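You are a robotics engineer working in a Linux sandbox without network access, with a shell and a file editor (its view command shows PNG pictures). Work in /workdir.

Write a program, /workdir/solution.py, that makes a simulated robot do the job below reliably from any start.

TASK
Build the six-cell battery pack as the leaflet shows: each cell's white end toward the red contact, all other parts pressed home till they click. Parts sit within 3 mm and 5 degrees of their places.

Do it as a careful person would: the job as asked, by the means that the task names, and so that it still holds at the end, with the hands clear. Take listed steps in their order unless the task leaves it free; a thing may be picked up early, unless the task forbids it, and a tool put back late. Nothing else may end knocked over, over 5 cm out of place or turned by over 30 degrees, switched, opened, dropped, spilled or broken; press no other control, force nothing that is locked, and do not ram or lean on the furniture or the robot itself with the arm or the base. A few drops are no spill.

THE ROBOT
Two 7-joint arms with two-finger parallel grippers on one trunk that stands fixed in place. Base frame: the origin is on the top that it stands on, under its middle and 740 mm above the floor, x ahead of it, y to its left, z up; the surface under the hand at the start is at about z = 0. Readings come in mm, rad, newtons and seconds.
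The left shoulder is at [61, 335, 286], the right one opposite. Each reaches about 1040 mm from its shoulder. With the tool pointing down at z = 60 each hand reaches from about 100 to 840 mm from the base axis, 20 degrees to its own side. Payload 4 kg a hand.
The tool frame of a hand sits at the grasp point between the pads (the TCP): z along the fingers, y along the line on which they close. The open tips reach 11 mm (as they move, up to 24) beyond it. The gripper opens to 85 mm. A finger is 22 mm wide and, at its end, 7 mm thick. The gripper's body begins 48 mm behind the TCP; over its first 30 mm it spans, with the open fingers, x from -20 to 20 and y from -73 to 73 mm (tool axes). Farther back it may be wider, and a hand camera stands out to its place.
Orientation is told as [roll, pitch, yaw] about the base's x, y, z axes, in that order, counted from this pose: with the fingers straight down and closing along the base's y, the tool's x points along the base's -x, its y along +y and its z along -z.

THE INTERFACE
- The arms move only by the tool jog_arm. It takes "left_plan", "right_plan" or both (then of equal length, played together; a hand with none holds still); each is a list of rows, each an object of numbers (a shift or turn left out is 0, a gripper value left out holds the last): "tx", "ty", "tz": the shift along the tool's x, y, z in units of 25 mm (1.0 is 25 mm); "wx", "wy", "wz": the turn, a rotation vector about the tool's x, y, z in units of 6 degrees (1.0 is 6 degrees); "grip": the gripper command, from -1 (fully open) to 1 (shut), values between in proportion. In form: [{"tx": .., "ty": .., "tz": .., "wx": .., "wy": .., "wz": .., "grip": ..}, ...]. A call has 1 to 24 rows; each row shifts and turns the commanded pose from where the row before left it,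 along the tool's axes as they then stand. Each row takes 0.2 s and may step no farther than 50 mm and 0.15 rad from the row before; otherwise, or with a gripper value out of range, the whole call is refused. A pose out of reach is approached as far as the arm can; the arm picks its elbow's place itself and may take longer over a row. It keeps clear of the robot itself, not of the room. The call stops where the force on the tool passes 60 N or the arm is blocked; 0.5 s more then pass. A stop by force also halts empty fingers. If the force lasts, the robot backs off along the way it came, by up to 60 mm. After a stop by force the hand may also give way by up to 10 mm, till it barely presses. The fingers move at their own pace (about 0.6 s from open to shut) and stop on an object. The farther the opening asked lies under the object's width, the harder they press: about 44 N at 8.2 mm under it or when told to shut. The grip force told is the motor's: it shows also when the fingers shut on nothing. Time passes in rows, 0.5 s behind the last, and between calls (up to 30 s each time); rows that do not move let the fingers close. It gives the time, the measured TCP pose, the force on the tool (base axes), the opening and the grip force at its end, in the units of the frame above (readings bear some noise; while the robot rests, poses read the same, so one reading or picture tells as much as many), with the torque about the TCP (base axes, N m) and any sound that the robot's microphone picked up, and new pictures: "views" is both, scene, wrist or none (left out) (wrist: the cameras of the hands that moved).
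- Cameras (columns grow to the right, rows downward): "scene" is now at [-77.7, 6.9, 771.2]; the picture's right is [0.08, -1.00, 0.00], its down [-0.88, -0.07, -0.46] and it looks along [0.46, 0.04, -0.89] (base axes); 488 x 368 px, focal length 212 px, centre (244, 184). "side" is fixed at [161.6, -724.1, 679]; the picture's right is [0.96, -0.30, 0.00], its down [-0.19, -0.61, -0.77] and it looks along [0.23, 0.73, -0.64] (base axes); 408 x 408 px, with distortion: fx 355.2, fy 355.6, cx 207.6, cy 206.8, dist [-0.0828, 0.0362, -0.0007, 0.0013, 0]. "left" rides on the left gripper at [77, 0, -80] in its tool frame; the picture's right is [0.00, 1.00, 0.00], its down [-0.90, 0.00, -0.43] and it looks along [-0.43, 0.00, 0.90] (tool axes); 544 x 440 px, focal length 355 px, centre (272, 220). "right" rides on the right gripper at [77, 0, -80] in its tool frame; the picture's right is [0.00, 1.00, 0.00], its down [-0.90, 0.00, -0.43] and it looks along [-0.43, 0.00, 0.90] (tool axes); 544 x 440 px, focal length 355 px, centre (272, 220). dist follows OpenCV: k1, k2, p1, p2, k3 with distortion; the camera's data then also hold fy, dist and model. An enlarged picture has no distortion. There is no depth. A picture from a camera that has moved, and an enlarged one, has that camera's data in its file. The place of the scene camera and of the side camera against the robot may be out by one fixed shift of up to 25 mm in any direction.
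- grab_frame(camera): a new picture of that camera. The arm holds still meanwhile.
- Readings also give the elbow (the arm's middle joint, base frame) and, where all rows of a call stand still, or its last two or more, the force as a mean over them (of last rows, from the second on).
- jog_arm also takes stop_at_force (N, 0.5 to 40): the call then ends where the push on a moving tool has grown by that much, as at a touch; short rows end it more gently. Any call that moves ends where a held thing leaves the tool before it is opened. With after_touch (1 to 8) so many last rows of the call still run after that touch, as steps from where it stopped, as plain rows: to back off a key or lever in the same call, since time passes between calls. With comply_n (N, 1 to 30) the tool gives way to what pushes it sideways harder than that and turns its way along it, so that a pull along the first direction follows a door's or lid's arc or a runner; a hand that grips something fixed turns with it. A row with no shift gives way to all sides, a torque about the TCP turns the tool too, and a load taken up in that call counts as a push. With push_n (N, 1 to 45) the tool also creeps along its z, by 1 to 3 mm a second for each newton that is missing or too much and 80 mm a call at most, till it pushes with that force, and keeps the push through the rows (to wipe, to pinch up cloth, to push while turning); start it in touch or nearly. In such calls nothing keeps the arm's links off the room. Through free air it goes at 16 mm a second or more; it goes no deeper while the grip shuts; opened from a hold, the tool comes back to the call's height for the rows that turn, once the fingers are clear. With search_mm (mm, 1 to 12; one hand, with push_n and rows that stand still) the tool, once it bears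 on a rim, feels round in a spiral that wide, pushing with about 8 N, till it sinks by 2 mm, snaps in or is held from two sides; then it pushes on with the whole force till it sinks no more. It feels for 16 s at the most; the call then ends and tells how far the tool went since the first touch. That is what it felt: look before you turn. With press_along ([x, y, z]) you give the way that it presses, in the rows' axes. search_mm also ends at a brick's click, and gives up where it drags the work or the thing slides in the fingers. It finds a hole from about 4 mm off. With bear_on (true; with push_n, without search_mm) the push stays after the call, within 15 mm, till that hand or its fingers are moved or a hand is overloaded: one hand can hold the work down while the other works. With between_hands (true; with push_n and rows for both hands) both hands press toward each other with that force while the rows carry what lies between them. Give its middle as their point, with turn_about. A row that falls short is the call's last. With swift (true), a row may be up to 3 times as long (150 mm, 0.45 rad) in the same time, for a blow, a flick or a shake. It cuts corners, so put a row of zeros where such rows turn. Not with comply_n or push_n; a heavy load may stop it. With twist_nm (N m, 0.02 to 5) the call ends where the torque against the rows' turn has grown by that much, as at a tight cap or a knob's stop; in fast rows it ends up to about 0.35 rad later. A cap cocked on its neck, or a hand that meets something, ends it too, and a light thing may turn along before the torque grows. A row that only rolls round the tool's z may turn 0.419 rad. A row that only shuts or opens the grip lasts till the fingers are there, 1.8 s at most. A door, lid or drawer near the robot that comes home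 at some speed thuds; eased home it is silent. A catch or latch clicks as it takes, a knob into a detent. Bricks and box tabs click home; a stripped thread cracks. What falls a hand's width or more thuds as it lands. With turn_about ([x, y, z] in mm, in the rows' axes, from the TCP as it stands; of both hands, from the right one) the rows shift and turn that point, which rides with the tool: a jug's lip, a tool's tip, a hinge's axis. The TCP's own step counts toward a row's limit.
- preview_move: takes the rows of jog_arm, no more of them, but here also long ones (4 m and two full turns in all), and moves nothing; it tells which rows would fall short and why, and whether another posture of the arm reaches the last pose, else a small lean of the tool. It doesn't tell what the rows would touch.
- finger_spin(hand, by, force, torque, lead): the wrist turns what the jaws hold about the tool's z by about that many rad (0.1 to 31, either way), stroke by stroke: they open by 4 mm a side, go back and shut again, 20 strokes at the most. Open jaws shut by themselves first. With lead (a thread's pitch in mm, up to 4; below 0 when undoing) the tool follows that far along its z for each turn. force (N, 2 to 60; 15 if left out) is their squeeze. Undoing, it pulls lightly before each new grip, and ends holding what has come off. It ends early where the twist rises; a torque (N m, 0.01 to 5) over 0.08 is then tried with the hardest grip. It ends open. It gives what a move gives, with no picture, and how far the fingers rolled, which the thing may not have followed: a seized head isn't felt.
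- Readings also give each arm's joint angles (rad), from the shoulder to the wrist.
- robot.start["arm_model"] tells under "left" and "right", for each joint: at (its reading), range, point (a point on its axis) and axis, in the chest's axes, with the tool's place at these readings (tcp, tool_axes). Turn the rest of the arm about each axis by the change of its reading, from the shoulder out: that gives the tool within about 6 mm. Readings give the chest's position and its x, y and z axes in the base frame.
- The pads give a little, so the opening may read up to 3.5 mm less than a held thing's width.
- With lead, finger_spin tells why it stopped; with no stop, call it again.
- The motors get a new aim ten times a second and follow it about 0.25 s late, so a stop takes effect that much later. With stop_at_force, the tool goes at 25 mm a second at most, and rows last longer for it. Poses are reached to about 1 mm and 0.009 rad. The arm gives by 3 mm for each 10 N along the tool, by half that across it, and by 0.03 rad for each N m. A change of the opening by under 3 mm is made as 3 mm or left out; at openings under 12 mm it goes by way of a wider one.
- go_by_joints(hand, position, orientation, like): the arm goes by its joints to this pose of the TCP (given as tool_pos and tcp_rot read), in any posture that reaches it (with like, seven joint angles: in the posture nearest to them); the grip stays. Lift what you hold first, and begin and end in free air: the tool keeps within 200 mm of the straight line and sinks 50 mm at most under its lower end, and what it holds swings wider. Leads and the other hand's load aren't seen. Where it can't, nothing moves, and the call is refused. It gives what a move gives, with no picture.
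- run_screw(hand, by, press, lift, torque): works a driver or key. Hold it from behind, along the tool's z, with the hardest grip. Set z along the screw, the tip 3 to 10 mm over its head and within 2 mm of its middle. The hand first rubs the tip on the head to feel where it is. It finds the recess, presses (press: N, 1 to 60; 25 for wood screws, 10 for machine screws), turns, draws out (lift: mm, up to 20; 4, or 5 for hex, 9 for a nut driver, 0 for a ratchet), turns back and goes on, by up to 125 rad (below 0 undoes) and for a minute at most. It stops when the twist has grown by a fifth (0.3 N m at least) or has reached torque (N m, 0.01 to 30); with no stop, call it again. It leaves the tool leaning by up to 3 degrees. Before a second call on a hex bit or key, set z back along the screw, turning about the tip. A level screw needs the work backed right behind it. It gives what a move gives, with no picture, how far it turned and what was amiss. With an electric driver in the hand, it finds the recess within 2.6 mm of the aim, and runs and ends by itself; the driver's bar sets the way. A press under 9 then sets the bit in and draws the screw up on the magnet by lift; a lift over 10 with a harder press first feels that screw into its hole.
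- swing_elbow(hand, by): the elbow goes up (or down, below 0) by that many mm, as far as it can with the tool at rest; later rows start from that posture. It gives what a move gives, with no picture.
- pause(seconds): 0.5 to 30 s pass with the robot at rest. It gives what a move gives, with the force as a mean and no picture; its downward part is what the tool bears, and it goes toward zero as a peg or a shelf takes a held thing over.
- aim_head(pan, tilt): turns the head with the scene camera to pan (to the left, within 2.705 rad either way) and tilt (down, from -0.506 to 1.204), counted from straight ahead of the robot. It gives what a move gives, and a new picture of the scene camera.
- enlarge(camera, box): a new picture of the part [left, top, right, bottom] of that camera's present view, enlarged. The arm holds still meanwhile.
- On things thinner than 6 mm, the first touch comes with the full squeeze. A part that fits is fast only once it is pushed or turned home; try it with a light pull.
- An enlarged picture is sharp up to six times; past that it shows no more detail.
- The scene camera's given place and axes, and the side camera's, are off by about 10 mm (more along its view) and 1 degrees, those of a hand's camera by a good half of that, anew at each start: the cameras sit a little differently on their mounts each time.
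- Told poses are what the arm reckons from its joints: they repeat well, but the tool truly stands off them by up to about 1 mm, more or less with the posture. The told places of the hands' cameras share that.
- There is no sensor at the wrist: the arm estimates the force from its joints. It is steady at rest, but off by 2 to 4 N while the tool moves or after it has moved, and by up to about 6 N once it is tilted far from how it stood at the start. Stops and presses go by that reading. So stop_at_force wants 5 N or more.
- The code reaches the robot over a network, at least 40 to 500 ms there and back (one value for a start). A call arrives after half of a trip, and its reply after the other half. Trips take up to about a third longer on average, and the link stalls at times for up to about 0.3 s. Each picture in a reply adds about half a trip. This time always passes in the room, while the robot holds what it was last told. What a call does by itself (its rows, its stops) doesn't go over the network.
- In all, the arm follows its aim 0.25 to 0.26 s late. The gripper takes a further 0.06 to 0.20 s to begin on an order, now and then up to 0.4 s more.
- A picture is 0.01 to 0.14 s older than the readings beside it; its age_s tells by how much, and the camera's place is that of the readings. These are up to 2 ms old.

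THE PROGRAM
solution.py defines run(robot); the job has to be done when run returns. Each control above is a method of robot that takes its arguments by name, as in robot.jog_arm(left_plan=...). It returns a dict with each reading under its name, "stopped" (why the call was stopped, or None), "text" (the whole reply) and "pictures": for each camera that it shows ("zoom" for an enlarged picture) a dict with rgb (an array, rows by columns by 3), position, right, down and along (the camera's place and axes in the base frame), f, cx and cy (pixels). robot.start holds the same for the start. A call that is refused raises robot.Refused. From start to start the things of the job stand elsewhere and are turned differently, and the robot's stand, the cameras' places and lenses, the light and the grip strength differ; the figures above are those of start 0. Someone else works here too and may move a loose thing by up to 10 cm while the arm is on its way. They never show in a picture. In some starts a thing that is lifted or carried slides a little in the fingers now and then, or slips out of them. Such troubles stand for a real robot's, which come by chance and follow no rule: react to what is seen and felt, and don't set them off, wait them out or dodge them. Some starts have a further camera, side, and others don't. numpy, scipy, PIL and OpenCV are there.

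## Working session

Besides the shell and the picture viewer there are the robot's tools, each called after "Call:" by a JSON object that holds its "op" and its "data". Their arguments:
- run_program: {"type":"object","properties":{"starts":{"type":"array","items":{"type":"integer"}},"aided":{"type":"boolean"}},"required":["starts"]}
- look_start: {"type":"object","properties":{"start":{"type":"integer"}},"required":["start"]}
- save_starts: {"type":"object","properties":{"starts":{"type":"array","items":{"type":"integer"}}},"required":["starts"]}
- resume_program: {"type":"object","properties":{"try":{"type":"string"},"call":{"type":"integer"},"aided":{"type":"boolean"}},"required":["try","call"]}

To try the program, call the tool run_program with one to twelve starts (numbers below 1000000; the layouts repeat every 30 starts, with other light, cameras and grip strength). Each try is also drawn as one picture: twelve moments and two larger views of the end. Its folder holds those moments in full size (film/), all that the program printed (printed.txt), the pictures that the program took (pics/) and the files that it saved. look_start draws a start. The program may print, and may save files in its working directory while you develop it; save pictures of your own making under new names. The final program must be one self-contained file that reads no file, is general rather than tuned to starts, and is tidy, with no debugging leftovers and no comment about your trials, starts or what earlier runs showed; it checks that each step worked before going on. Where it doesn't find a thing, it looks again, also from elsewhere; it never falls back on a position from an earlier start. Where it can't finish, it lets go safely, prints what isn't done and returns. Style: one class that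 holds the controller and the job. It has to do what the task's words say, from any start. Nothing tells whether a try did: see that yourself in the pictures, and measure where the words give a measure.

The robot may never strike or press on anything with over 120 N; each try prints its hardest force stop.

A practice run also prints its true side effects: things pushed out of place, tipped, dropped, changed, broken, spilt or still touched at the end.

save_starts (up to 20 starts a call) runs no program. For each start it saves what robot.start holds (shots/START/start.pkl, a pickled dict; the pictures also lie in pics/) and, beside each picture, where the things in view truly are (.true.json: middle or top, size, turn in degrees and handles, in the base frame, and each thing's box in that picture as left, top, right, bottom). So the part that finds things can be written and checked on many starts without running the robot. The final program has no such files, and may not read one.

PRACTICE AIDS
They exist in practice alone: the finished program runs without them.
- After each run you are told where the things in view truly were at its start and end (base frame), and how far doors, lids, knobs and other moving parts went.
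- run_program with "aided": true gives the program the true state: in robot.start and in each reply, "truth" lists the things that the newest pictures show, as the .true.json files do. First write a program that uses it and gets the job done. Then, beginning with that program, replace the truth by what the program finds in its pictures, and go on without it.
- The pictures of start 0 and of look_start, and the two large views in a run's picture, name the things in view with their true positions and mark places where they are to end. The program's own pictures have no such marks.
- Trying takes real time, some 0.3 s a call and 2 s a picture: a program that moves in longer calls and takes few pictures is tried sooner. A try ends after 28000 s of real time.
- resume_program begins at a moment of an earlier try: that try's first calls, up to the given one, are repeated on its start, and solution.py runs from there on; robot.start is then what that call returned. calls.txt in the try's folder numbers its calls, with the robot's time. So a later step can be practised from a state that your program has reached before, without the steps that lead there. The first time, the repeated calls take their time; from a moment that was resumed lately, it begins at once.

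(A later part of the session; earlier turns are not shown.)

```bash
cd /workdir && cat src/c_tint.py src/e_plan.py
```

```text
# --------------------------------------------------------------------------
# Finding things by their colours
# --------------------------------------------------------------------------

def tints(rgb):
    """Log ratios of red and blue to green, and the log of the brightness."""
    log = np.log(cv2.GaussianBlur(rgb.astype(np.float32), (0, 0), 0.8) + 4)
    return np.dstack([log[..., 0] - log[..., 1], log[..., 2] - log[..., 1], log.max(axis=2)])


def mat_tint(views):
    """The tint of the bench's mat, which sets a camera's white balance."""
    seen = np.vstack([tints(view.rgb)[::4, ::4].reshape(-1, 3) for view in views])
    seen = seen[(seen[:, 0] < -0.12) & (seen[:, 1] > seen[:, 0]) & (seen[:, 2] > 3.6)]
    return np.median(seen, axis=0)


def paint_table():
    """The paint for each tint counted from the mat's, in steps of 0.01 from -2."""
    tracks = {MAT: [(-0.03, 0), (0.06, -0.03)], GREY: [(0.3, 0.03), (0.35, -0.04)],
              WOOD: [(0.5, -0.2), (0.63, -0.47), (0.78, -0.9)], ORANGE: [(0.72, -0.24), (0.85, -0.45), (1.05, -1.2)],
              RED: [(0.8, 0.02), (1.45, -0.12), (1.99, -0.3)], BLUE: [(0.1, 0.33), (-0.27, 0.55), (-0.6, 0.8)],
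              YELLOW: [(0.45, -0.62), (0.5, -1.4), (0.55, -1.99)], GREEN: [(-0.17, -0.15), (-0.5, -0.22), (-1.2, -0.3)],
              PCB: [(0.02, -0.24), (-0.4, -0.55), (-0.8, -0.8)]}
    distances = []
    for track in tracks.values():
        line = cv2.polylines(np.ones((400, 400), np.uint8), [np.int32(np.array(track) * 100 + 200)], False, 0)
        distances.append(cv2.distanceTransform(line, cv2.DIST_L2, 5))
    return np.where(np.min(distances, axis=0) < 25, np.array(list(tracks))[np.argmin(distances, axis=0)], UNSEEN)


def reward_table():
    """What it says for a pose that a spot of one paint shows as another."""
    table = np.full((15, 15), -1.0, np.float32)
    table[:, [WOOD, TAKEN]] = -0.5
    table[[WOOD, METAL, PAPER], WOOD + 1:] = -0.2
    for paint, shown in {WHITE: {GREY: 0.4}, GREY: {BLACK: 0.7, WHITE: -0.3}, BLACK: {GREY: 0.6},
                         METAL: {WHITE: 0.6, GREY: 0.6, BLACK: 0.3, MAT: -0.3}, PAPER: {WHITE: 1, GREY: 0.5},
                         GREEN: {PCB: 0.3, WHITE: -0.2, GREY: -0.2}, PCB: {GREEN: 0.5, GREY: -0.2, BLACK: 0},
                         WOOD: {ORANGE: 0.3}, ORANGE: {RED: 0.3}}.items():
        table[paint, list(shown)] = list(shown.values())
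    np.fill_diagonal(table, 1)
    table[:, UNSEEN] = table[UNSEEN] = 0
    return table


PAINT_TABLE, REWARD = paint_table().astype(np.uint8), reward_table()


def outline(view, points, margin=0):
    """Mask of the pixels that a convex piece covers, and `margin` pixels round it."""
    mask, local = np.zeros(view.rgb.shape[:2], np.uint8), apply(inv(view.pose), points)
    ahead, behind = local[local[:, 2] >= 10], local[local[:, 2] < 10, None]
    if len(ahead):
        cut = behind + (ahead - behind) * (10 - behind[..., 2:]) / (ahead - behind)[..., 2:]
        local = np.vstack([ahead, *cut])
        corners = cv2.convexHull((local[:, :2] / local[:, 2:] * view.f + view.centre).round().astype(np.int32))
        cv2.polylines(cv2.fillConvexPoly(mask, corners, 1), [corners], True, 1, 2 * round(margin) + 1)
    return mask > 0


def label(view, mat, hiding):
    """Give each pixel its paint; those behind the `hiding` pieces count as unseen."""
    tint = tints(view.rgb) - mat
    index = np.clip(tint[..., :2] * 100 + 200, 0, 399).astype(int)
    paint, light = PAINT_TABLE[index[..., 1], index[..., 0]], tint[..., 2]
    paint[(paint == GREY) & (light > -0.05)] = WHITE
    paint[((paint == GREY) & (light < -0.9)) | (light < -1.5)] = BLACK
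    square = np.ones((3, 3), np.uint8)
    solid = cv2.dilate(paint, square) == cv2.erode(paint, square)
    paint[(cv2.dilate(solid.astype(np.uint8), square) == 0) & (paint != PCB)] = UNSEEN
    for piece in hiding:
        paint[outline(view, piece, view.f / 120)] = UNSEEN
    paint[[0, -1]] = paint[:, [0, -1]] = UNSEEN
    view.paint = paint


def pixels_per_mm(view, point):
    return view.f / max(apply(inv(view.pose), point)[2], 20.0)


def showing(views, form, pose):
    """The views that show the middle of a thing, or would with a small move."""
    middle = apply(pose, form.middle)
    return [view for view in views
            if in_picture(view, project(view, middle), -0.6 * form.radius * pixels_per_mm(view, middle))]


def strike_out(views, form, pose):
    """Take the pixels that a thing accounts for out of the search for others."""
    for view in views:
        margin = 3.5 * pixels_per_mm(view, apply(pose, form.middle))
        for paint, piece in form.painted:
            own = REWARD[paint] > (-0.3 if paint in (UNSEEN, GREEN) else 0.35)
            own[[UNSEEN, MAT]] = False
            view.paint[outline(view, apply(pose, piece), margin) & own[view.paint]] = TAKEN


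def paint_score(form, poses, views, count):
    """For each pose: the area that shows the right paint less that which doesn't, and the area seen."""
    spots, normals, paints = form.spots[:count].astype(np.float32), form.normals[:count], form.paints[:count]
    spots4 = np.vstack([spots.T, np.ones(len(spots), np.float32)])
    net, seen = np.zeros((2, len(poses)))
    for view in views:
        local = inv(view.pose) @ poses
        middle = local[:, :3, :3] @ form.middle + local[:, :3, 3]
        near = np.flatnonzero(np.all(np.abs(middle[:, :2] * view.f + (view.centre - view.size / 2) * middle[:, 2:])
                                     < view.size / 2 * middle[:, 2:] + form.radius * view.f, axis=1))
        points = local[near, :3].astype(np.float32) @ spots4
        scale = view.f / np.maximum(points[:, 2], 1)
        u, v = (np.clip(points[:, k] * scale + np.float32(view.centre[k] + 0.5), 0, view.size[k] - 1).astype(np.int32)
                for k in (0, 1))
        shown = view.paint[v, u]
        facing = np.maximum(-np.einsum("nij,ni->nj", local[near, :3, :3], unit(middle[near])) @ normals.T, 0)
        net[near] += np.sum(facing * REWARD[paints, shown], axis=1)
        seen[near] += np.sum(facing * (shown > 0), axis=1)
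    return net * form.area / len(spots), seen * form.area / len(spots)


def climb(form, poses, views, spread, rounds=14, basis=np.eye(3), floor=-1.5):
    """Improve each pose by shrinking random steps of `spread` along and about the axes of `basis`."""
    random, tries = np.random.default_rng(0), 24
    for size in np.geomspace(1, 0.06, rounds):
        steps = random.normal(size=(len(poses), tries, 6)) * spread * size * (random.random((1, tries, 6)) < 0.6)
        steps[:, 0] = 0
        steps, trial = steps.reshape(-1, 6), np.repeat(poses, tries, axis=0)
        middle = apply(trial, form.middle[None])[:, 0]
        moves = stack(steps[:, 3:] @ basis.T, middle + steps[:, :3] @ basis.T)
        trial[:, :3, 3] -= middle
        trial = moves @ trial
        trial[:, 2, 3] += np.maximum(floor - apply(trial, form.corners)[..., 2].min(axis=1), 0)
        net = paint_score(form, trial, views, 150 if size > 0.25 else 500)[0].reshape(-1, tries)
        poses = trial.reshape(-1, tries, 4, 4)[np.arange(len(poses)), net.argmax(axis=1)]
    return poses[np.argsort(-net.max(axis=1))]


def likeness(sort, pose, views):
    """How well a pose accounts for the colours, at most 1: its paint inside, and not round it."""
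    net, seen = (value[0] for value in paint_score(sort.shape, pose[None], views, 3000))
    stray = ring = 0
    for view in showing(views, sort.shape, pose):
        scale, corners = pixels_per_mm(view, apply(pose, sort.shape.middle)), apply(pose, sort.shape.corners)
        shown = view.paint[outline(view, corners, 4.5 * scale + 1) & ~outline(view, corners, 1.5 * scale + 1)]
        stray, ring = stray + np.sum(shown == sort.paint), ring + len(shown)
    return net / (seen + 0.12 * sort.shape.area) - stray / max(ring, 1)


def seeds(sort, views, allowed):
    """Resting poses at all places where the pictures show the thing's paint."""
    form, poses = sort.shape, []
    pitch = np.clip(form.radius / 8, 3, 14)
    turns = np.array([spin(Z, a) for a in np.arange(0, 360, 30 if form.radius < 20 else 12 if form.radius < 60 else 6)])
    for rest, height in itertools.product(sort.rests, sort.heights):
        lying = rest @ shift(-form.middle)
        level = height - apply(lying, form.corners)[:, 2].min()
        places = []
        for view in views:
            _, parts, sizes, _ = cv2.connectedComponentsWithStats(np.uint8(REWARD[sort.paint] > 0.35)[view.paint])
            scale = view.f / (view.pose[2, 3] - level)
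            fitting = (sizes[:, 4] > 0.01 * form.area * scale ** 2) & (
                (sizes[:, 2:4].max(axis=1) < 5 * form.radius * scale) | (form.radius > 60))
            stride = max(1, int(pitch * scale / 2))
            rows, columns = np.nonzero((fitting[parts] & (parts > 0))[::stride, ::stride])
            places.append(on_level(view, np.column_stack([columns, rows]) * stride, level))
        places = np.vstack(places)
        places = np.unique((places[allowed(places), :2] / pitch).round(), axis=0) * pitch
        found = np.tile(turns @ lying, (len(places), 1, 1))
        found[:, :3, 3] += np.repeat(np.column_stack([places, np.full(len(places), level)]), len(turns), axis=0)
        poses.append(found)
    return np.vstack(poses)


def spread_of(sort, may_lean):
    """The first steps of a climb."""
    radius = sort.shape.radius
    step = np.clip(radius / 10, 3, 8)
    return np.array([step, step, *(may_lean * np.array([step, 0.35 if radius < 60 else 0.03, 0.35])), step / radius])


def search(sort, views, allowed, spread, places=5):
    """Poses of a kind of thing at the likeliest places where `allowed` holds, the best first."""
    form, poses, found = sort.shape, seeds(sort, views, allowed), []
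    for count, keep in ((30, 4000), (150, 4000)):
        net = np.concatenate([paint_score(form, part, views, count)[0]
                              for part in np.array_split(poses, len(poses) // 5000 + 1)])
        poses = poses[np.argsort(-net)[:keep]]
    while len(poses) and len(found) < places:
        middles = apply(poses, form.middle[None])[:, 0]
        near = np.linalg.norm(middles - middles[0], axis=1) < np.clip(0.9 * form.radius, 14, 60)
        group, poses = poses[near], poses[~near]
        starts = []
        while len(group) and len(starts) < 5:
            starts.append(group[0])
            group = group[np.einsum("nij,ij->n", group[:, :3, :3], group[0, :3, :3]) < 2.7]
        pose = climb(form, np.array(starts), showing(views, form, starts[0]), spread)[0]
        found.append(max((pose @ guise for guise in sort.guises), key=lambda pose: likeness(sort, pose, views)))
    return sorted(found, key=lambda pose: -likeness(sort, pose, views))


def mat_border(views):
    """Lines round the mat, as planes, and its greatest x and y."""
    seen = []
    for view in views:
        _, parts, sizes, _ = cv2.connectedComponentsWithStats((view.paint == MAT).astype(np.uint8))
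        rows, columns = np.nonzero(((sizes[:, 4] > 0.04 * parts.size)[parts] & (parts > 0))[::4, ::4])
        seen.append(on_level(view, np.column_stack([columns, rows]) * 4, 0)[:, :2])
    hull = ConvexHull(np.vstack(seen))
    return np.insert(hull.equations, 2, 0, axis=1), *hull.max_bound


def contact_side(pose, views, screens):
    """The turn that brings the narrow face of a fuse that has the two contacts to the top; None if unsure."""
    sides = [spin(X, angle) for angle in range(0, 360, 90)]
    spots = grid((-0.4, 0, 0.4), (-5.7, -5, -4.3, -1.5, 0, 1.5, 4.3, 5, 5.7), (9.5,))
    marks = []
    for side in sides:
        points, seen = apply(pose @ side, spots), []
        for view in views:
            eye, pixels = view.pose[:3, 3], project(view, points)
            facing = unit(eye - points.mean(axis=0)) @ (pose @ side)[:3, 2]
            if facing > 0.25 and in_picture(view, pixels).all() and not any(
                    screened(*screen, points, eye).any() for screen in screens + view.screens):
                left, middle, right = np.log(sample(view.rgb, pixels[None]).reshape(3, 3, 3, 3).mean(axis=(0, 2)) + 8)
                seen.append((facing, min(np.linalg.norm(left - middle), np.linalg.norm(right - middle))
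                             - np.linalg.norm(left - right) / 2))
        marks.append(max(seen, default=(0, np.nan))[1])
    marks = np.array(marks)
    shown = np.sort(marks[~np.isnan(marks)])
    if len(shown) and shown[-1] > 0.1 + (max(shown[-2], 0) if len(shown) > 1 else 0):
        return sides[np.nanargmax(marks)]
    return sides[np.argmax(np.isnan(marks))] if len(shown) == 3 and shown[-1] < 0.04 else None


# --------------------------------------------------------------------------
# Room for the hand, and the ways to grip a thing. Costs: lower is better, infinite is out of the question.
# --------------------------------------------------------------------------

def solids_of(form, pose):
    """The convex pieces of a shape in the outer frame: their planes and their bounds."""
    back = inv(pose)
    return [(planes @ back, corners.min(axis=0), corners.max(axis=0))
            for planes, corners in zip(form.planes, (apply(pose, solid) for solid in form.solids))]


def room(form, poses, solids, most=10.0):
    """For each pose of a shape, the least distance (up to `most`) from its skin to the solids."""
    points = apply(np.reshape(poses, (-1, 4, 4)), form.skin)
    flat, reach = np.ascontiguousarray(points.reshape(-1, 3).T), most + np.max(form.give)
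    gaps = np.full(flat.shape[1], reach)
    least, greatest = flat.min(axis=1, initial=np.inf), flat.max(axis=1, initial=-np.inf)
    for planes, low, high in solids:
        if np.all(low - reach < greatest) and np.all(high + reach > least):
            near = np.flatnonzero(flat[2] < high[2] + reach)
            for k in range(3):
                near = near[np.abs(flat[k, near] - (low[k] + high[k]) / 2) < (high[k] - low[k]) / 2 + reach]
            gaps[near] = np.minimum(gaps[near], -depth_in(planes, flat[:, near].T))
    return np.minimum((gaps.reshape(points.shape[:2]) - form.give).min(axis=1), most)


def headroom(form, poses):
    """For each pose of a shape, the height of its lowest point."""
    return (poses[..., 2, :3] @ form.skin.T + poses[..., 2, 3:] - form.give).min(axis=-1)


def open_for(width):
    return max(width + 6.5, 13.0)


def gripping_room(width, tools, solids):
    """Room for a hand that comes in open and shuts on something of this width, or lets go of it and leaves."""
    gaps = room(hand_shape(open_for(width)), tools, solids, 3)
    for form, back in ((hand_shape(width), 0), (hand_shape(open_for(width)), 15), (hand_shape(open_for(width)), 40)):
        free = gaps > -3
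        gaps[free] = np.minimum(gaps[free], room(form, behind(tools[free], back), solids, 3))
    return gaps


def gap_cost(gaps, least):
    return np.where(gaps < least, np.inf, 0.9 * (3 - gaps))


def ramp(value, easy, limit):
    share = np.maximum((value - easy) / (limit - easy), 0)
    return np.where(share > 1, np.inf, 4 * share ** 2)


def strain(hand, poses):
    """The cost of the arm's posture."""
    arm = posture(hand, poses)
    return (ramp(arm.span, 300, 248) + ramp(arm.span, 620, 722) + ramp(np.abs(arm.roll), 2.2, 2.8)
            + ramp(arm.bend, 0.5, 0.22) + ramp(arm.bend, 1.6, 1.95))


@functools.lru_cache(None)
def grips_on(sort, faces):
    """Tool poses, in the thing's frame, that pinch these faces, and their costs."""
    counts = np.clip(faces.size * (1 - faces.closing) / 0.4, 1, 28).astype(int)
    spots = grid(*[((np.arange(n) + 0.5) / n - 0.5) * size for n, size in zip(counts, faces.size)])
    patch = np.prod(faces.size) / faces.width / len(spots)
    poses, costs = [], []
    for angle in range(0, 360, 15):
        axes = spin(faces.closing, angle) @ tool((0, 0, 0), faces.closing, np.roll(faces.closing, 1))
        across, deep = np.abs(axes[:3, :3].T[[0, 2]]) @ faces.size / 2
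        side = np.arange(0, min(across + 8, 70), np.clip(across / 8, 1, 6))
        tips = grid(np.r_[-side[:0:-1], side], deep - 0.8 * np.arange(-3, (2 * deep - 2) / 0.8))
        tips = tips[tips[:, 1] < 25 - deep]
        x, z = np.abs(spots @ axes[:3, 0] - tips[:, :1]), spots @ axes[:3, 2] - tips[:, 1:]
        covered = np.hypot(np.maximum(x - 8, 0), np.maximum(z + 3, 0)) < 3
        firm = covered.sum(axis=1) * patch > 0.3 * faces.enough
        tips, covered = tips[firm], covered[firm]
        hold = covered.sum(axis=1) * patch / faces.enough
        off_middle = faces.middle + covered @ spots / covered.sum(axis=1)[:, None] - sort.shape.middle
        costs.append(-4 * np.log(np.minimum(hold, 1)) + 3 * np.linalg.norm(off_middle, axis=1) / sort.shape.radius
                     + 0.03 * np.abs(tips[:, 0]) + 0.5 * (angle % 90 > 0))
        origins = np.column_stack([tips[:, 0], np.zeros(len(tips)), tips[:, 1] - tip_reach(faces.width)])
        poses.append(shift(faces.middle) @ axes @ stack(0 * origins, origins))
    poses, costs = np.vstack(poses), np.concatenate(costs)
    return np.vstack([poses, poses @ spin(Z, 180)]), np.r_[costs, costs]


def spares_itself(sort, width, grips):
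    """Whether the hand touches the thing nowhere but on the pinched faces."""
    return room(hand_shape(width + 4), grips, solids_of(sort.shape, np.eye(4)), 3) > 1.8


def hands_room(giver, taker):
    """Room between two hands on one thing; each is a width and its grips in the thing's frame."""
    (width, grip), (other_width, grips) = giver, taker
    gaps = gripping_room(other_width, grips, solids_of(hand_shape(width), grip))
    return np.minimum(gaps, room(hand_shape(other_width), grips, solids_of(hand_shape(open_for(width)), grip), 3))


@functools.lru_cache(None)
def meeting_places():
    """Frames in the air before the trunk where a thing may change hands, and their costs."""
    options = grid(range(240, 420, 40), range(-160, 200, 80), (80, 130), range(-75, 90, 15), (-15, 0, 15))
    poses = np.array([shift(x, y, z) @ spin(Z, yaw) @ spin(X, lean) for x, y, z, yaw, lean in options])
    return poses, np.square((options - (300, 0, 80, 0, 0)) / (150, 250, 70, 70, 25)).sum(axis=1)


def canonical(sort, pose):
    """The pose made exactly level if it nearly is; a round thing is turned about its axis till its y is level."""
    middle, axes = apply(pose, sort.shape.middle), pose[:3, :3]
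    if sort.axis is not None:
        level = np.cross(Z, axes @ sort.axis)
        if np.linalg.norm(level) > 0.1:
            pose = pose @ turn(sort.axis * np.arctan2(unit(level) @ axes @ np.cross(sort.axis, Y), level @ axes[:, 1]
                                                      / np.linalg.norm(level)))
    steepest = pose[:3, np.argmax(np.abs(pose[2, :3]))]
    lean = swing(steepest * np.sign(steepest[2]), Z)
    return turn(lean, middle) @ pose if np.linalg.norm(lean) < np.clip(1.2 / sort.shape.radius, 0.015, 0.07) else pose
```

```bash
cd /workdir && sed -n 1,380p src/f_job.py
```

```text
# --------------------------------------------------------------------------
# The job
# --------------------------------------------------------------------------

# x, y and yaw of the left and the right hand, and their opening, for each look over the bench
SURVEY = (((400, 260, 20), (420, -380, 30), 85), ((370, 360, 90), (400, -150, 60), 60),
          ((290, 330, 180), (260, -130, 180), 40), ((260, 90, 190), (330, -380, 180), 20),
          ((400, 210, 270), (380, -300, 270), 85))
CLEAR_HEIGHT = 320
PARKING = {"left": (280, 500, CLEAR_HEIGHT), "right": (280, -500, CLEAR_HEIGHT)}
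FIXTURES = (TRAY, RAIL, LEAFLET, BLOCK, RACK, HOLDER)
STOCK = ((TRAY, 1), (RAIL, 1), (LEAFLET, 1), (LID, 1), (CELL, 6), (BLOCK, 1), (RACK, 1), (HOLDER, 1), (BOARD, 1),
         (RED_BRIDGE, 1), (BLUE_BRIDGE, 1), (WHITE_BRIDGE, 2), (FUSE, 1), (SWITCH, 1), (PIN, 2))
TOUCH = 8
PUSHES = (18, 30, 45)
CELL_DROP = 4.0


class PackBuilder:
    """Builds the pack. A grip is the pose of the tool in the frame of the thing that it takes."""

    def __init__(self, robot):
        self.robot, self.now = robot, robot.start
        self.lens = {hand: make_view(robot.start["pictures"][hand]) for hand in HANDS}
        self.mount, self.mat = dict.fromkeys(HANDS, MOUNT), {}
        self.things, self.keep_out, self.border = [], solids_of(TRUNK.shape, np.eye(4)), None
        self.held = dict.fromkeys(HANDS)
        self.clicks = 0

    # ---- what is where

    def pose(self, hand):
        axes = Rotation.from_euler("xyz", self.now[hand + "_tcp_rot"]).as_matrix()
        return frame(axes * (-1, 1, -1), self.now[hand + "_tool_pos"])

    def opening(self, hand):
        return max(round(2 * self.now[hand + "_opening"]) / 2, 0.0)

    def holder(self, part):
        return next((hand for hand, hold in self.held.items() if hold and hold.part is part), None)

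    def held_pose(self, hand):
        return self.pose(hand) @ inv(self.held[hand].grip)

    def the(self, sort):
        return next(thing for thing in self.things if thing.sort is sort)

    def lying(self, but=None):
        return [thing for thing in self.things if thing is not but and not thing.lost and not self.holder(thing)]

    def solids(self, but=None):
        return self.keep_out + [solid for thing in self.lying(but) for solid in solids_of(thing.sort.shape, thing.pose)]

    def in_hand(self, hand):
        """The hand and what it holds, as shapes with their poses."""
        hold = self.held[hand]
        return [(hand_shape(self.opening(hand)), self.pose(hand))] + (
            [(hold.part.sort.shape, self.held_pose(hand))] if hold else [])

    def screens(self, thing, place):
        """The other things that may hide this one near a place."""
        others = [(other.sort.shape, other.pose) for other in self.lying(thing) if other.sort is not LEAFLET]
        others += [self.in_hand(hand)[1] for hand, hold in self.held.items() if hold and hold.part is not thing]
        return [(form, pose) for form, pose in others
                if np.linalg.norm(apply(pose, form.middle) - place) < form.radius + min(thing.sort.shape.radius, 110) + 30]

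    def on_bench(self, places):
        return depth_in(self.border, places) > 10

    # ---- moving

    def command(self, **arguments):
        self.now = self.robot.jog_arm(**arguments)
        self.clicks += any(line.startswith("heard") and ("snap" in line or "click" in line)
                           for line in self.now["text"].lower().splitlines())
        for hand, hold in self.held.items():
            if hold and self.opening(hand) < max(hold.opening - 3, 1.5):
                hold.part.pose, hold.part.lost = self.held_pose(hand), True
                self.held[hand] = None
                raise Mishap("it slipped out of the fingers")

    def jog(self, paths, opening=None, **options):
        """Take the hands along their paths together; tells whether they got through unstopped."""
        plans = {hand: as_rows(self.pose(hand), path) for hand, path in paths.items()}
        count = max(map(len, plans.values()))
        for rows in plans.values():
            rows += [{"tz": 0.0}] * (count - len(rows))
            if opening is not None:
                rows[0]["grip"] = grip_value(opening)
        for first in range(0, count, 24):
            self.command(**{hand + "_plan": rows[first:first + 24] for hand, rows in plans.items()}, **options)
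            if self.now["stopped"]:
                return False
        return True

    def set_opening(self, hand, opening):
        self.command(**{hand + "_plan": [{"grip": grip_value(opening)}]})

    def route(self, hand, goal, opening):
        """The shortest of some paths to the goal that suits the arm and keeps clear of everything."""
        start, hold = self.pose(hand), self.held[hand]
        solids = self.solids() + [solid for shown in self.in_hand(OTHER[hand]) for solid in solids_of(*shown)]
        loads = [(hand_shape(max(opening or 0, self.opening(hand))), np.eye(4))]
        loads += [(hold.part.sort.shape, inv(hold.grip))] if hold else []

        def gap(poses):
            return min(np.minimum(room(form, poses @ place, solids, 15), headroom(form, poses @ place)).min()
                       for form, place in loads)
        wanted, options = min(14, gap(np.array([start, goal])) - 1), []
        for level, bulge, windings in itertools.product(
                (0, 110, 170, 240, CLEAR_HEIGHT), (0 * X, 90 * X, -90 * X, 200 * X, 120 * Y, -120 * Y), (0, 1, -1)):
            path = detour(start, goal, level, bulge, windings)
            arm = posture(hand, np.array([start] + path))
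            roll = np.unwrap(np.r_[self.now[hand + "_joint angles"][6], arm.roll])
            awkward = (max(0, np.abs(roll[2:]).max() - 2.95) * 100 + max(0, 243 - arm.span[1:].min())
                       + max(0, arm.span[1:].max() - 728) + max(0, 0.17 - arm.bend[1:].min()) * 50)
            options.append((len(path) + 0.02 * np.abs(bulge).sum() + 3 * awkward, path))
        for _, path in sorted(options, key=lambda option: option[0])[:60]:
            poses = np.array([start] + path)
            halfway = poses[1:].copy()
            halfway[:, :3, 3] = (poses[1:, :3, 3] + poses[:-1, :3, 3]) / 2
            if gap(poses) >= wanted and gap(halfway) >= min(wanted, 8) - 2:
                return path
        raise Mishap("there is no free way for the arm")

    def travel(self, hand, goal, opening=None):
        for _ in range(3):
            self.jog({hand: self.route(hand, goal, opening)}, opening)
            distance, angle = apart(self.pose(hand), goal)
            if distance < 6 and angle < 2.5:
                return
        raise Mishap("the arm did not get to its goal")

    def park(self, hand):
        if np.linalg.norm(self.pose(hand)[:3, 3] - PARKING[hand]) > 30:
            poses = np.array([downward(PARKING[hand], yaw) for yaw in range(0, 360, 20)])
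            cost = strain(hand, poses) + np.abs(posture(hand, poses).roll - 0.6 * self.now[hand + "_joint angles"][6])
            self.travel(hand, poses[np.argmin(cost)])

    def settle(self, hand, goal, tries=4):
        """Trim away what is left of the way to a near goal."""
        lever = self.held[hand].part.sort.shape.radius if self.held[hand] else 0
        for _ in range(tries):
            distance, angle = apart(self.pose(hand), goal)
            if distance < 0.35 and np.radians(angle) * max(lever, 35) < 0.35:
                return
            self.jog({hand: glide(self.pose(hand), goal)})

    def creep(self, hand, goal, stride=4.0):
        """Go straight to a near goal; tells whether nothing was touched."""
        return self.jog({hand: glide(self.pose(hand), goal, stride=stride, sweep=0.05)}, stop_at_force=TOUCH)

    def withdraw(self, hand, way):
        """Move off straight, also when a push has left the arm's aim deeper than the tool."""
        goal = shift(way) @ self.pose(hand)
        for _ in range(4):
            self.jog({hand: glide(self.pose(hand), goal, stride=12)})
            if apart(self.pose(hand), goal)[0] < 3:
                return

    def push(self, hand, force, **options):
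        """Press straight down; tells whether something clicked."""
        clicks, pose = self.clicks, self.pose(hand)
        self.jog({hand: [pose] * 6}, push_n=force, press_along=[float(c) for c in -pose[2, :3]], **options)
        return self.clicks > clicks

    # ---- looking

    def view_of(self, hand, picture):
        view = make_view(picture)
        view.hand, view.opening, view.tool = hand, self.opening(hand), view.pose @ inv(MOUNT)
        view.pose, view.screens = view.tool @ self.mount[hand], [(fingers_shape(view.opening), view.tool)]
        return view

    def paint(self, view):
        label(view, self.mat[view.hand], [apply(pose, piece) for form, pose in view.screens for piece in form.solids])
        return view

    def look(self, hand, points=None, margin=8):
        """A new picture of the hand's camera, enlarged to the points and `margin` mm round them."""
        if points is None:
            reply = self.robot.grab_frame(camera=hand)
        else:
            lens = self.lens[hand]
            lens.pose = self.pose(hand) @ self.mount[hand]
            pixels = np.clip(project(lens, points), 0, lens.size)
            spread = np.ptp(pixels, axis=0) + 2 * margin * pixels_per_mm(lens, points.mean(axis=0))
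            half = lens.size / 2 * np.clip((spread / lens.size).max(), 1 / 6, 1)
            centre = np.clip((pixels.min(axis=0) + pixels.max(axis=0)) / 2, half, lens.size - half)
            reply = self.robot.enlarge(camera=hand, box=[round(c) for c in (*(centre - half), *(centre + half))])
        view, other = self.view_of(hand, *reply["pictures"].values()), OTHER[hand]
        if apart(self.pose(other), view.tool)[0] < 150:
            view.screens.append((fingers_shape(self.opening(other)), self.pose(other)))
        return self.paint(view)

    def survey(self, turn_by=0):
        """Pictures of the whole bench, from above everything on it."""
        self.jog({hand: glide(self.pose(hand), above(self.pose(hand), max(CLEAR_HEIGHT - self.pose(hand)[2, 3], 0)))
                  for hand in HANDS})
        views = []
        for *places, opening in SURVEY:
            paths = {hand: self.route(hand, downward((x, y, CLEAR_HEIGHT), yaw + turn_by), opening)
                     for hand, (x, y, yaw) in zip(HANDS, places)}
            self.jog(paths, opening)
            views += [self.view_of(hand, self.robot.grab_frame(camera=hand)["pictures"][hand]) for hand in HANDS]
        return views

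    def fit_mount(self, hand, views, landmarks, reaches, slack):
        """Correct where a camera sits on its hand, by the finger pads and by things whose places are known."""
        forms, frames = [], []
        for view in (view for view in views if view.hand == hand):
            shown = [pads_shape(view.opening)] + [moved(thing.sort.shape, inv(view.tool) @ thing.pose)
                                                  for thing in landmarks if showing([view], thing.sort.shape, thing.pose)]
            forms += shown
            frames += [Record(**{**vars(view), "pose": self.mount[hand], "screens": []})] * len(shown)
        self.mount[hand] = inv(fit(forms, np.eye(4), frames, reaches, slack)[0]) @ self.mount[hand]
        for view in views:
            view.pose = view.tool @ self.mount[view.hand]

    def calibrate(self, views):
        for hand in HANDS:
            own = [view for view in views if view.hand == hand]
            self.mat[hand] = mat_tint(own)
            narrow = min(own, key=lambda view: abs(view.opening - 40))
            pads, _ = find_pads(Record(**{**vars(narrow), "pose": MOUNT, "screens": []}), pads_shape(narrow.opening))
            self.mount[hand] = inv(pads) @ MOUNT
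            self.fit_mount(hand, views, [], (1, 0.7, 0.5, 0.4), (3, 3, 3, 0.02, 0.02, 0.02))
        self.take_stock(views, ((TRAY, 1), (LID, 1), (BLOCK, 1)))
        for reaches in ((5, 4, 3), (3, 2), (3, 2), (2, 1.5), (1.5, 1), (1, 1)):
            for thing in self.lying():
                thing.pose, _ = fit(thing.sort.shape, thing.pose, showing(views, thing.sort.shape, thing.pose),
                                    reaches, (3, 3, 1e-3, 1e-5, 1e-5, 0.02))
            for hand in HANDS:
                self.fit_mount(hand, views, self.lying(), np.minimum(reaches, 2), (2, 2, 2, 0.01, 0.01, 0.01))

    def take_stock(self, views, stock):
        """Find the things in the survey's pictures, and mark where the hands must not go."""
        strike_out([self.paint(view) for view in views], TRUNK.shape, np.eye(4))
        self.things, (self.border, far, left) = [], mat_border(views)
        tall = [block((far - 3, far + 300), pm(1200), (0, 1000)), block((430, far), (left - 3, left + 500), (0, 800))]
        for sort, count in stock:
            nearest = self.the(TRAY).pose[0, 3] if sort is LEAFLET and not self.the(TRAY).lost else -np.inf
            found = search(sort, views, lambda places: self.on_bench(places) & (places[:, 0] > nearest),
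                           spread_of(sort, len(sort.rests) > 1 or sort is PIN), count + 3)
            if sort is BOARD and not self.the(HOLDER).lost and (not found or likeness(sort, found[0], views) < 0.45):
                found = [self.the(HOLDER).pose @ shift(8.5 * Z) @ spin(Z, 90)]
            for _ in range(count):
                found.sort(key=lambda pose: likeness(sort, pose, views))
                lost = not found or likeness(sort, found[-1], views) < (0.1 if sort.shape.radius < 60 else -0.3)
                self.things.append(Record(sort=sort, pose=None if lost else found.pop(), lost=lost, home=False))
                if not lost:
                    strike_out(views, sort.shape, self.things[-1].pose)
            if sort is RAIL and not self.the(RAIL).lost and not self.the(TRAY).lost:
                rail = max((self.the(RAIL).pose @ half for half in HALF_TURN),
                           key=lambda pose: pose[:3, 1] @ (pose[:3, 3] - self.the(TRAY).pose[:3, 3]))
                self.border = np.vstack([self.border, np.array([0, 1, 0, 0]) @ inv(rail)])
                tall += [apply(rail, block(pm(272), (near, 500), (0, top))) for near, top in ((35, 120), (170, 275))]
        self.keep_out = solids_of(TRUNK.shape, np.eye(4)) + solids_of(bulk(tall), np.eye(4))

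    def viewpoint(self, part, views, distance, hands=HANDS):
        """The hand and the pose that show most of what the views have not shown of a part."""
        form, middle = part.sort.shape, apply(part.pose, part.sort.shape.middle)
        spots, normals = apply(part.pose, form.spots[:200]), form.normals[:200] @ part.pose[:3, :3].T
        screens, solids = self.screens(part, middle), self.solids()

        def facing(eye):
            hidden = np.any([screened(*screen, spots, eye) for screen in screens], axis=0)
            return np.maximum(np.sum(normals * unit(eye - spots), axis=1), 0) * ~hidden
        eyes = [view.pose[:3, 3] for view in views]
        known = np.max([facing(eye) for eye in eyes] + [np.zeros(len(spots))], axis=0)
        poses, costs = [], []
        for yaw, slant in itertools.product(range(0, 360, 20), (25, 42) if distance < 250 else (12, 28)):
            eye = apply(shift(middle) @ spin(Z, yaw) @ spin(Y, -slant), distance * Z)
            cost = 9 * any(np.linalg.norm(eye - other) < 0.4 * distance for other in eyes)
            cost -= 40 * np.mean(np.maximum(facing(eye) - known, 0))
            for pitch in (pitch for pitch in (-15, 0, 15) if 10 <= slant + pitch <= 43):
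                poses.append(downward(eye, yaw, pitch) @ shift(-MOUNT[:3, 3]))
                costs.append(cost + abs(pitch) / 20)
        poses = np.array(poses)
        gaps = np.minimum(room(hand_shape(85), poses, solids, 15), headroom(hand_shape(85), poses))
        costs = {hand: costs + ramp(gaps, 15, 6) + strain(hand, poses)
                 + 0.5 * np.abs(posture(hand, poses).roll - self.now[hand + "_joint angles"][6])
                 + np.linalg.norm(poses[:, :3, 3] - self.pose(hand)[:3, 3], axis=1) / 500 for hand in hands}
        hand = min(hands, key=lambda hand: costs[hand].min())
        if np.isfinite(costs[hand].min()):
            return hand, poses[np.argmin(costs[hand])]
        if distance > 420:
            raise Mishap("there is no place to look at it from")
        return self.viewpoint(part, views, distance + 70)

    def look_at(self, part, views, distance, margin):
        hand, pose = self.viewpoint(part, views, distance, [views[-1].hand] if views else HANDS)
        self.park(OTHER[hand])
        self.travel(hand, pose, 85)
        return self.look(hand, apply(part.pose, part.sort.shape.corners), margin)

    def seek(self, part):
        """Find a part anew: round the place where it was last, else all over the bench."""
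        sort = Record(**{**vars(part.sort), "rests": LYING + UPRIGHT + [spin(X, 180)], "heights": (0, 12, 24)})
        for turn_by in (None, 0, 45):
            if turn_by is not None:
                self.park("left"), self.park("right")
                views = [self.paint(view) for view in self.survey(turn_by)]
            elif part.pose is not None:
                part.pose, views = above(part.pose, 10 - apply(part.pose, sort.shape.middle)[2]), []
                for _ in range(3):
                    views.append(self.look_at(part, views, 330, 400))
            else:
                continue
            strike_out(views, TRUNK.shape, np.eye(4))
            for thing in self.lying(part):
                strike_out(views, thing.sort.shape, thing.pose)
            found = search(sort, views, self.on_bench, spread_of(sort, True), 4)
            if found and likeness(sort, found[0], views) > (0.3 if turn_by is None else 0.1):
                part.pose, part.lost = found[0], False
                return
        raise Mishap("it is nowhere to be seen")

    def locate(self, part, views):
        """Fit a part to close views; tells whether they bear it out."""
        sort, form = part.sort, part.sort.shape
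        screens = self.screens(part, apply(part.pose, form.middle))
        starts = [part.pose, *climb(form, np.array([part.pose] * 2), views, spread_of(sort, True))]
        slack = (4, 4, 4, 0.2, 0.2, 0.2)
        fits = [fit(form, canonical(sort, start) @ guise, views, reaches, slack, screens)
                for start in starts for guise in sort.guises for reaches in [(2.5, 1.5, 1, 0.7, 0.5, 0.4)]]
        pose, support = max(fits, key=lambda found: found[1] + likeness(sort, found[0], views))
        if support < 0.35 or likeness(sort, pose, views) < 0.1:
            return False
        part.pose = canonical(sort, pose)
        return True

    def examine(self, part):
        """Get the exact pose of a loose part; tells whether it is known which of its sides is the top."""
        distance = max(165, 2.2 * part.sort.shape.radius)
        for _ in range(3):
            if part.lost:
                self.seek(part)
            views = []
            for _ in range(2):
                views.append(self.look_at(part, views, distance, 12))
            if self.locate(part, views):
                break
            part.lost = True
        else:
            raise Mishap("the pictures do not bear out where it lies")
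        while part.sort in (FUSE, SWITCH):
            side = contact_side(part.pose, views, self.screens(part, part.pose[:3, 3]))
            if side is not None:
                part.pose = part.pose @ side
                break
            if len(views) == 4:
                return False
            views.append(self.look_at(part, views, distance, 12))
        return True

    def refit(self, hand, part, pose, slack):
        """Where this hand's camera sees a part that should be at about this pose."""
        form = part.sort.shape
        view = self.look(hand, apply(pose, form.corners))
        found, support = fit(form, pose, [view], (2.5, 1.5, 1, 0.7, 0.5, 0.4), slack,
                             self.screens(part, apply(pose, form.middle)))
        if support < 0.3 or likeness(part.sort, found, [view]) < 0.05:
            raise Mishap("it is not where it was")
        return found

    def measure_hold(self, hand):
        """See how the part sits in the fingers."""
        hold, pose = self.held[hand], self.held_pose(hand)
        sort, form = hold.part.sort, hold.part.sort.shape
        view = self.look(hand, apply(pose, form.corners))
        axes, swivel = view.tool[:3, :3], min(0.3, 8 / form.radius)
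        starts = [pose, *climb(form, np.array([pose] * 2), [view], np.array([4, 0, 4, 0, swivel, 0]), 14, axes)]
        fits = [fit(form, start, [view], (2, 1.2, 0.8, 0.6, 0.4, 0.4), (3, 0.5, 3, 0.02, swivel / 2, 0.02), basis=axes)
                for start in starts]
        pose, support = max(fits, key=lambda found: found[1] + likeness(sort, found[0], [view]) / 2)
        hold.sure = support > 0.3
        if not hold.sure:
```

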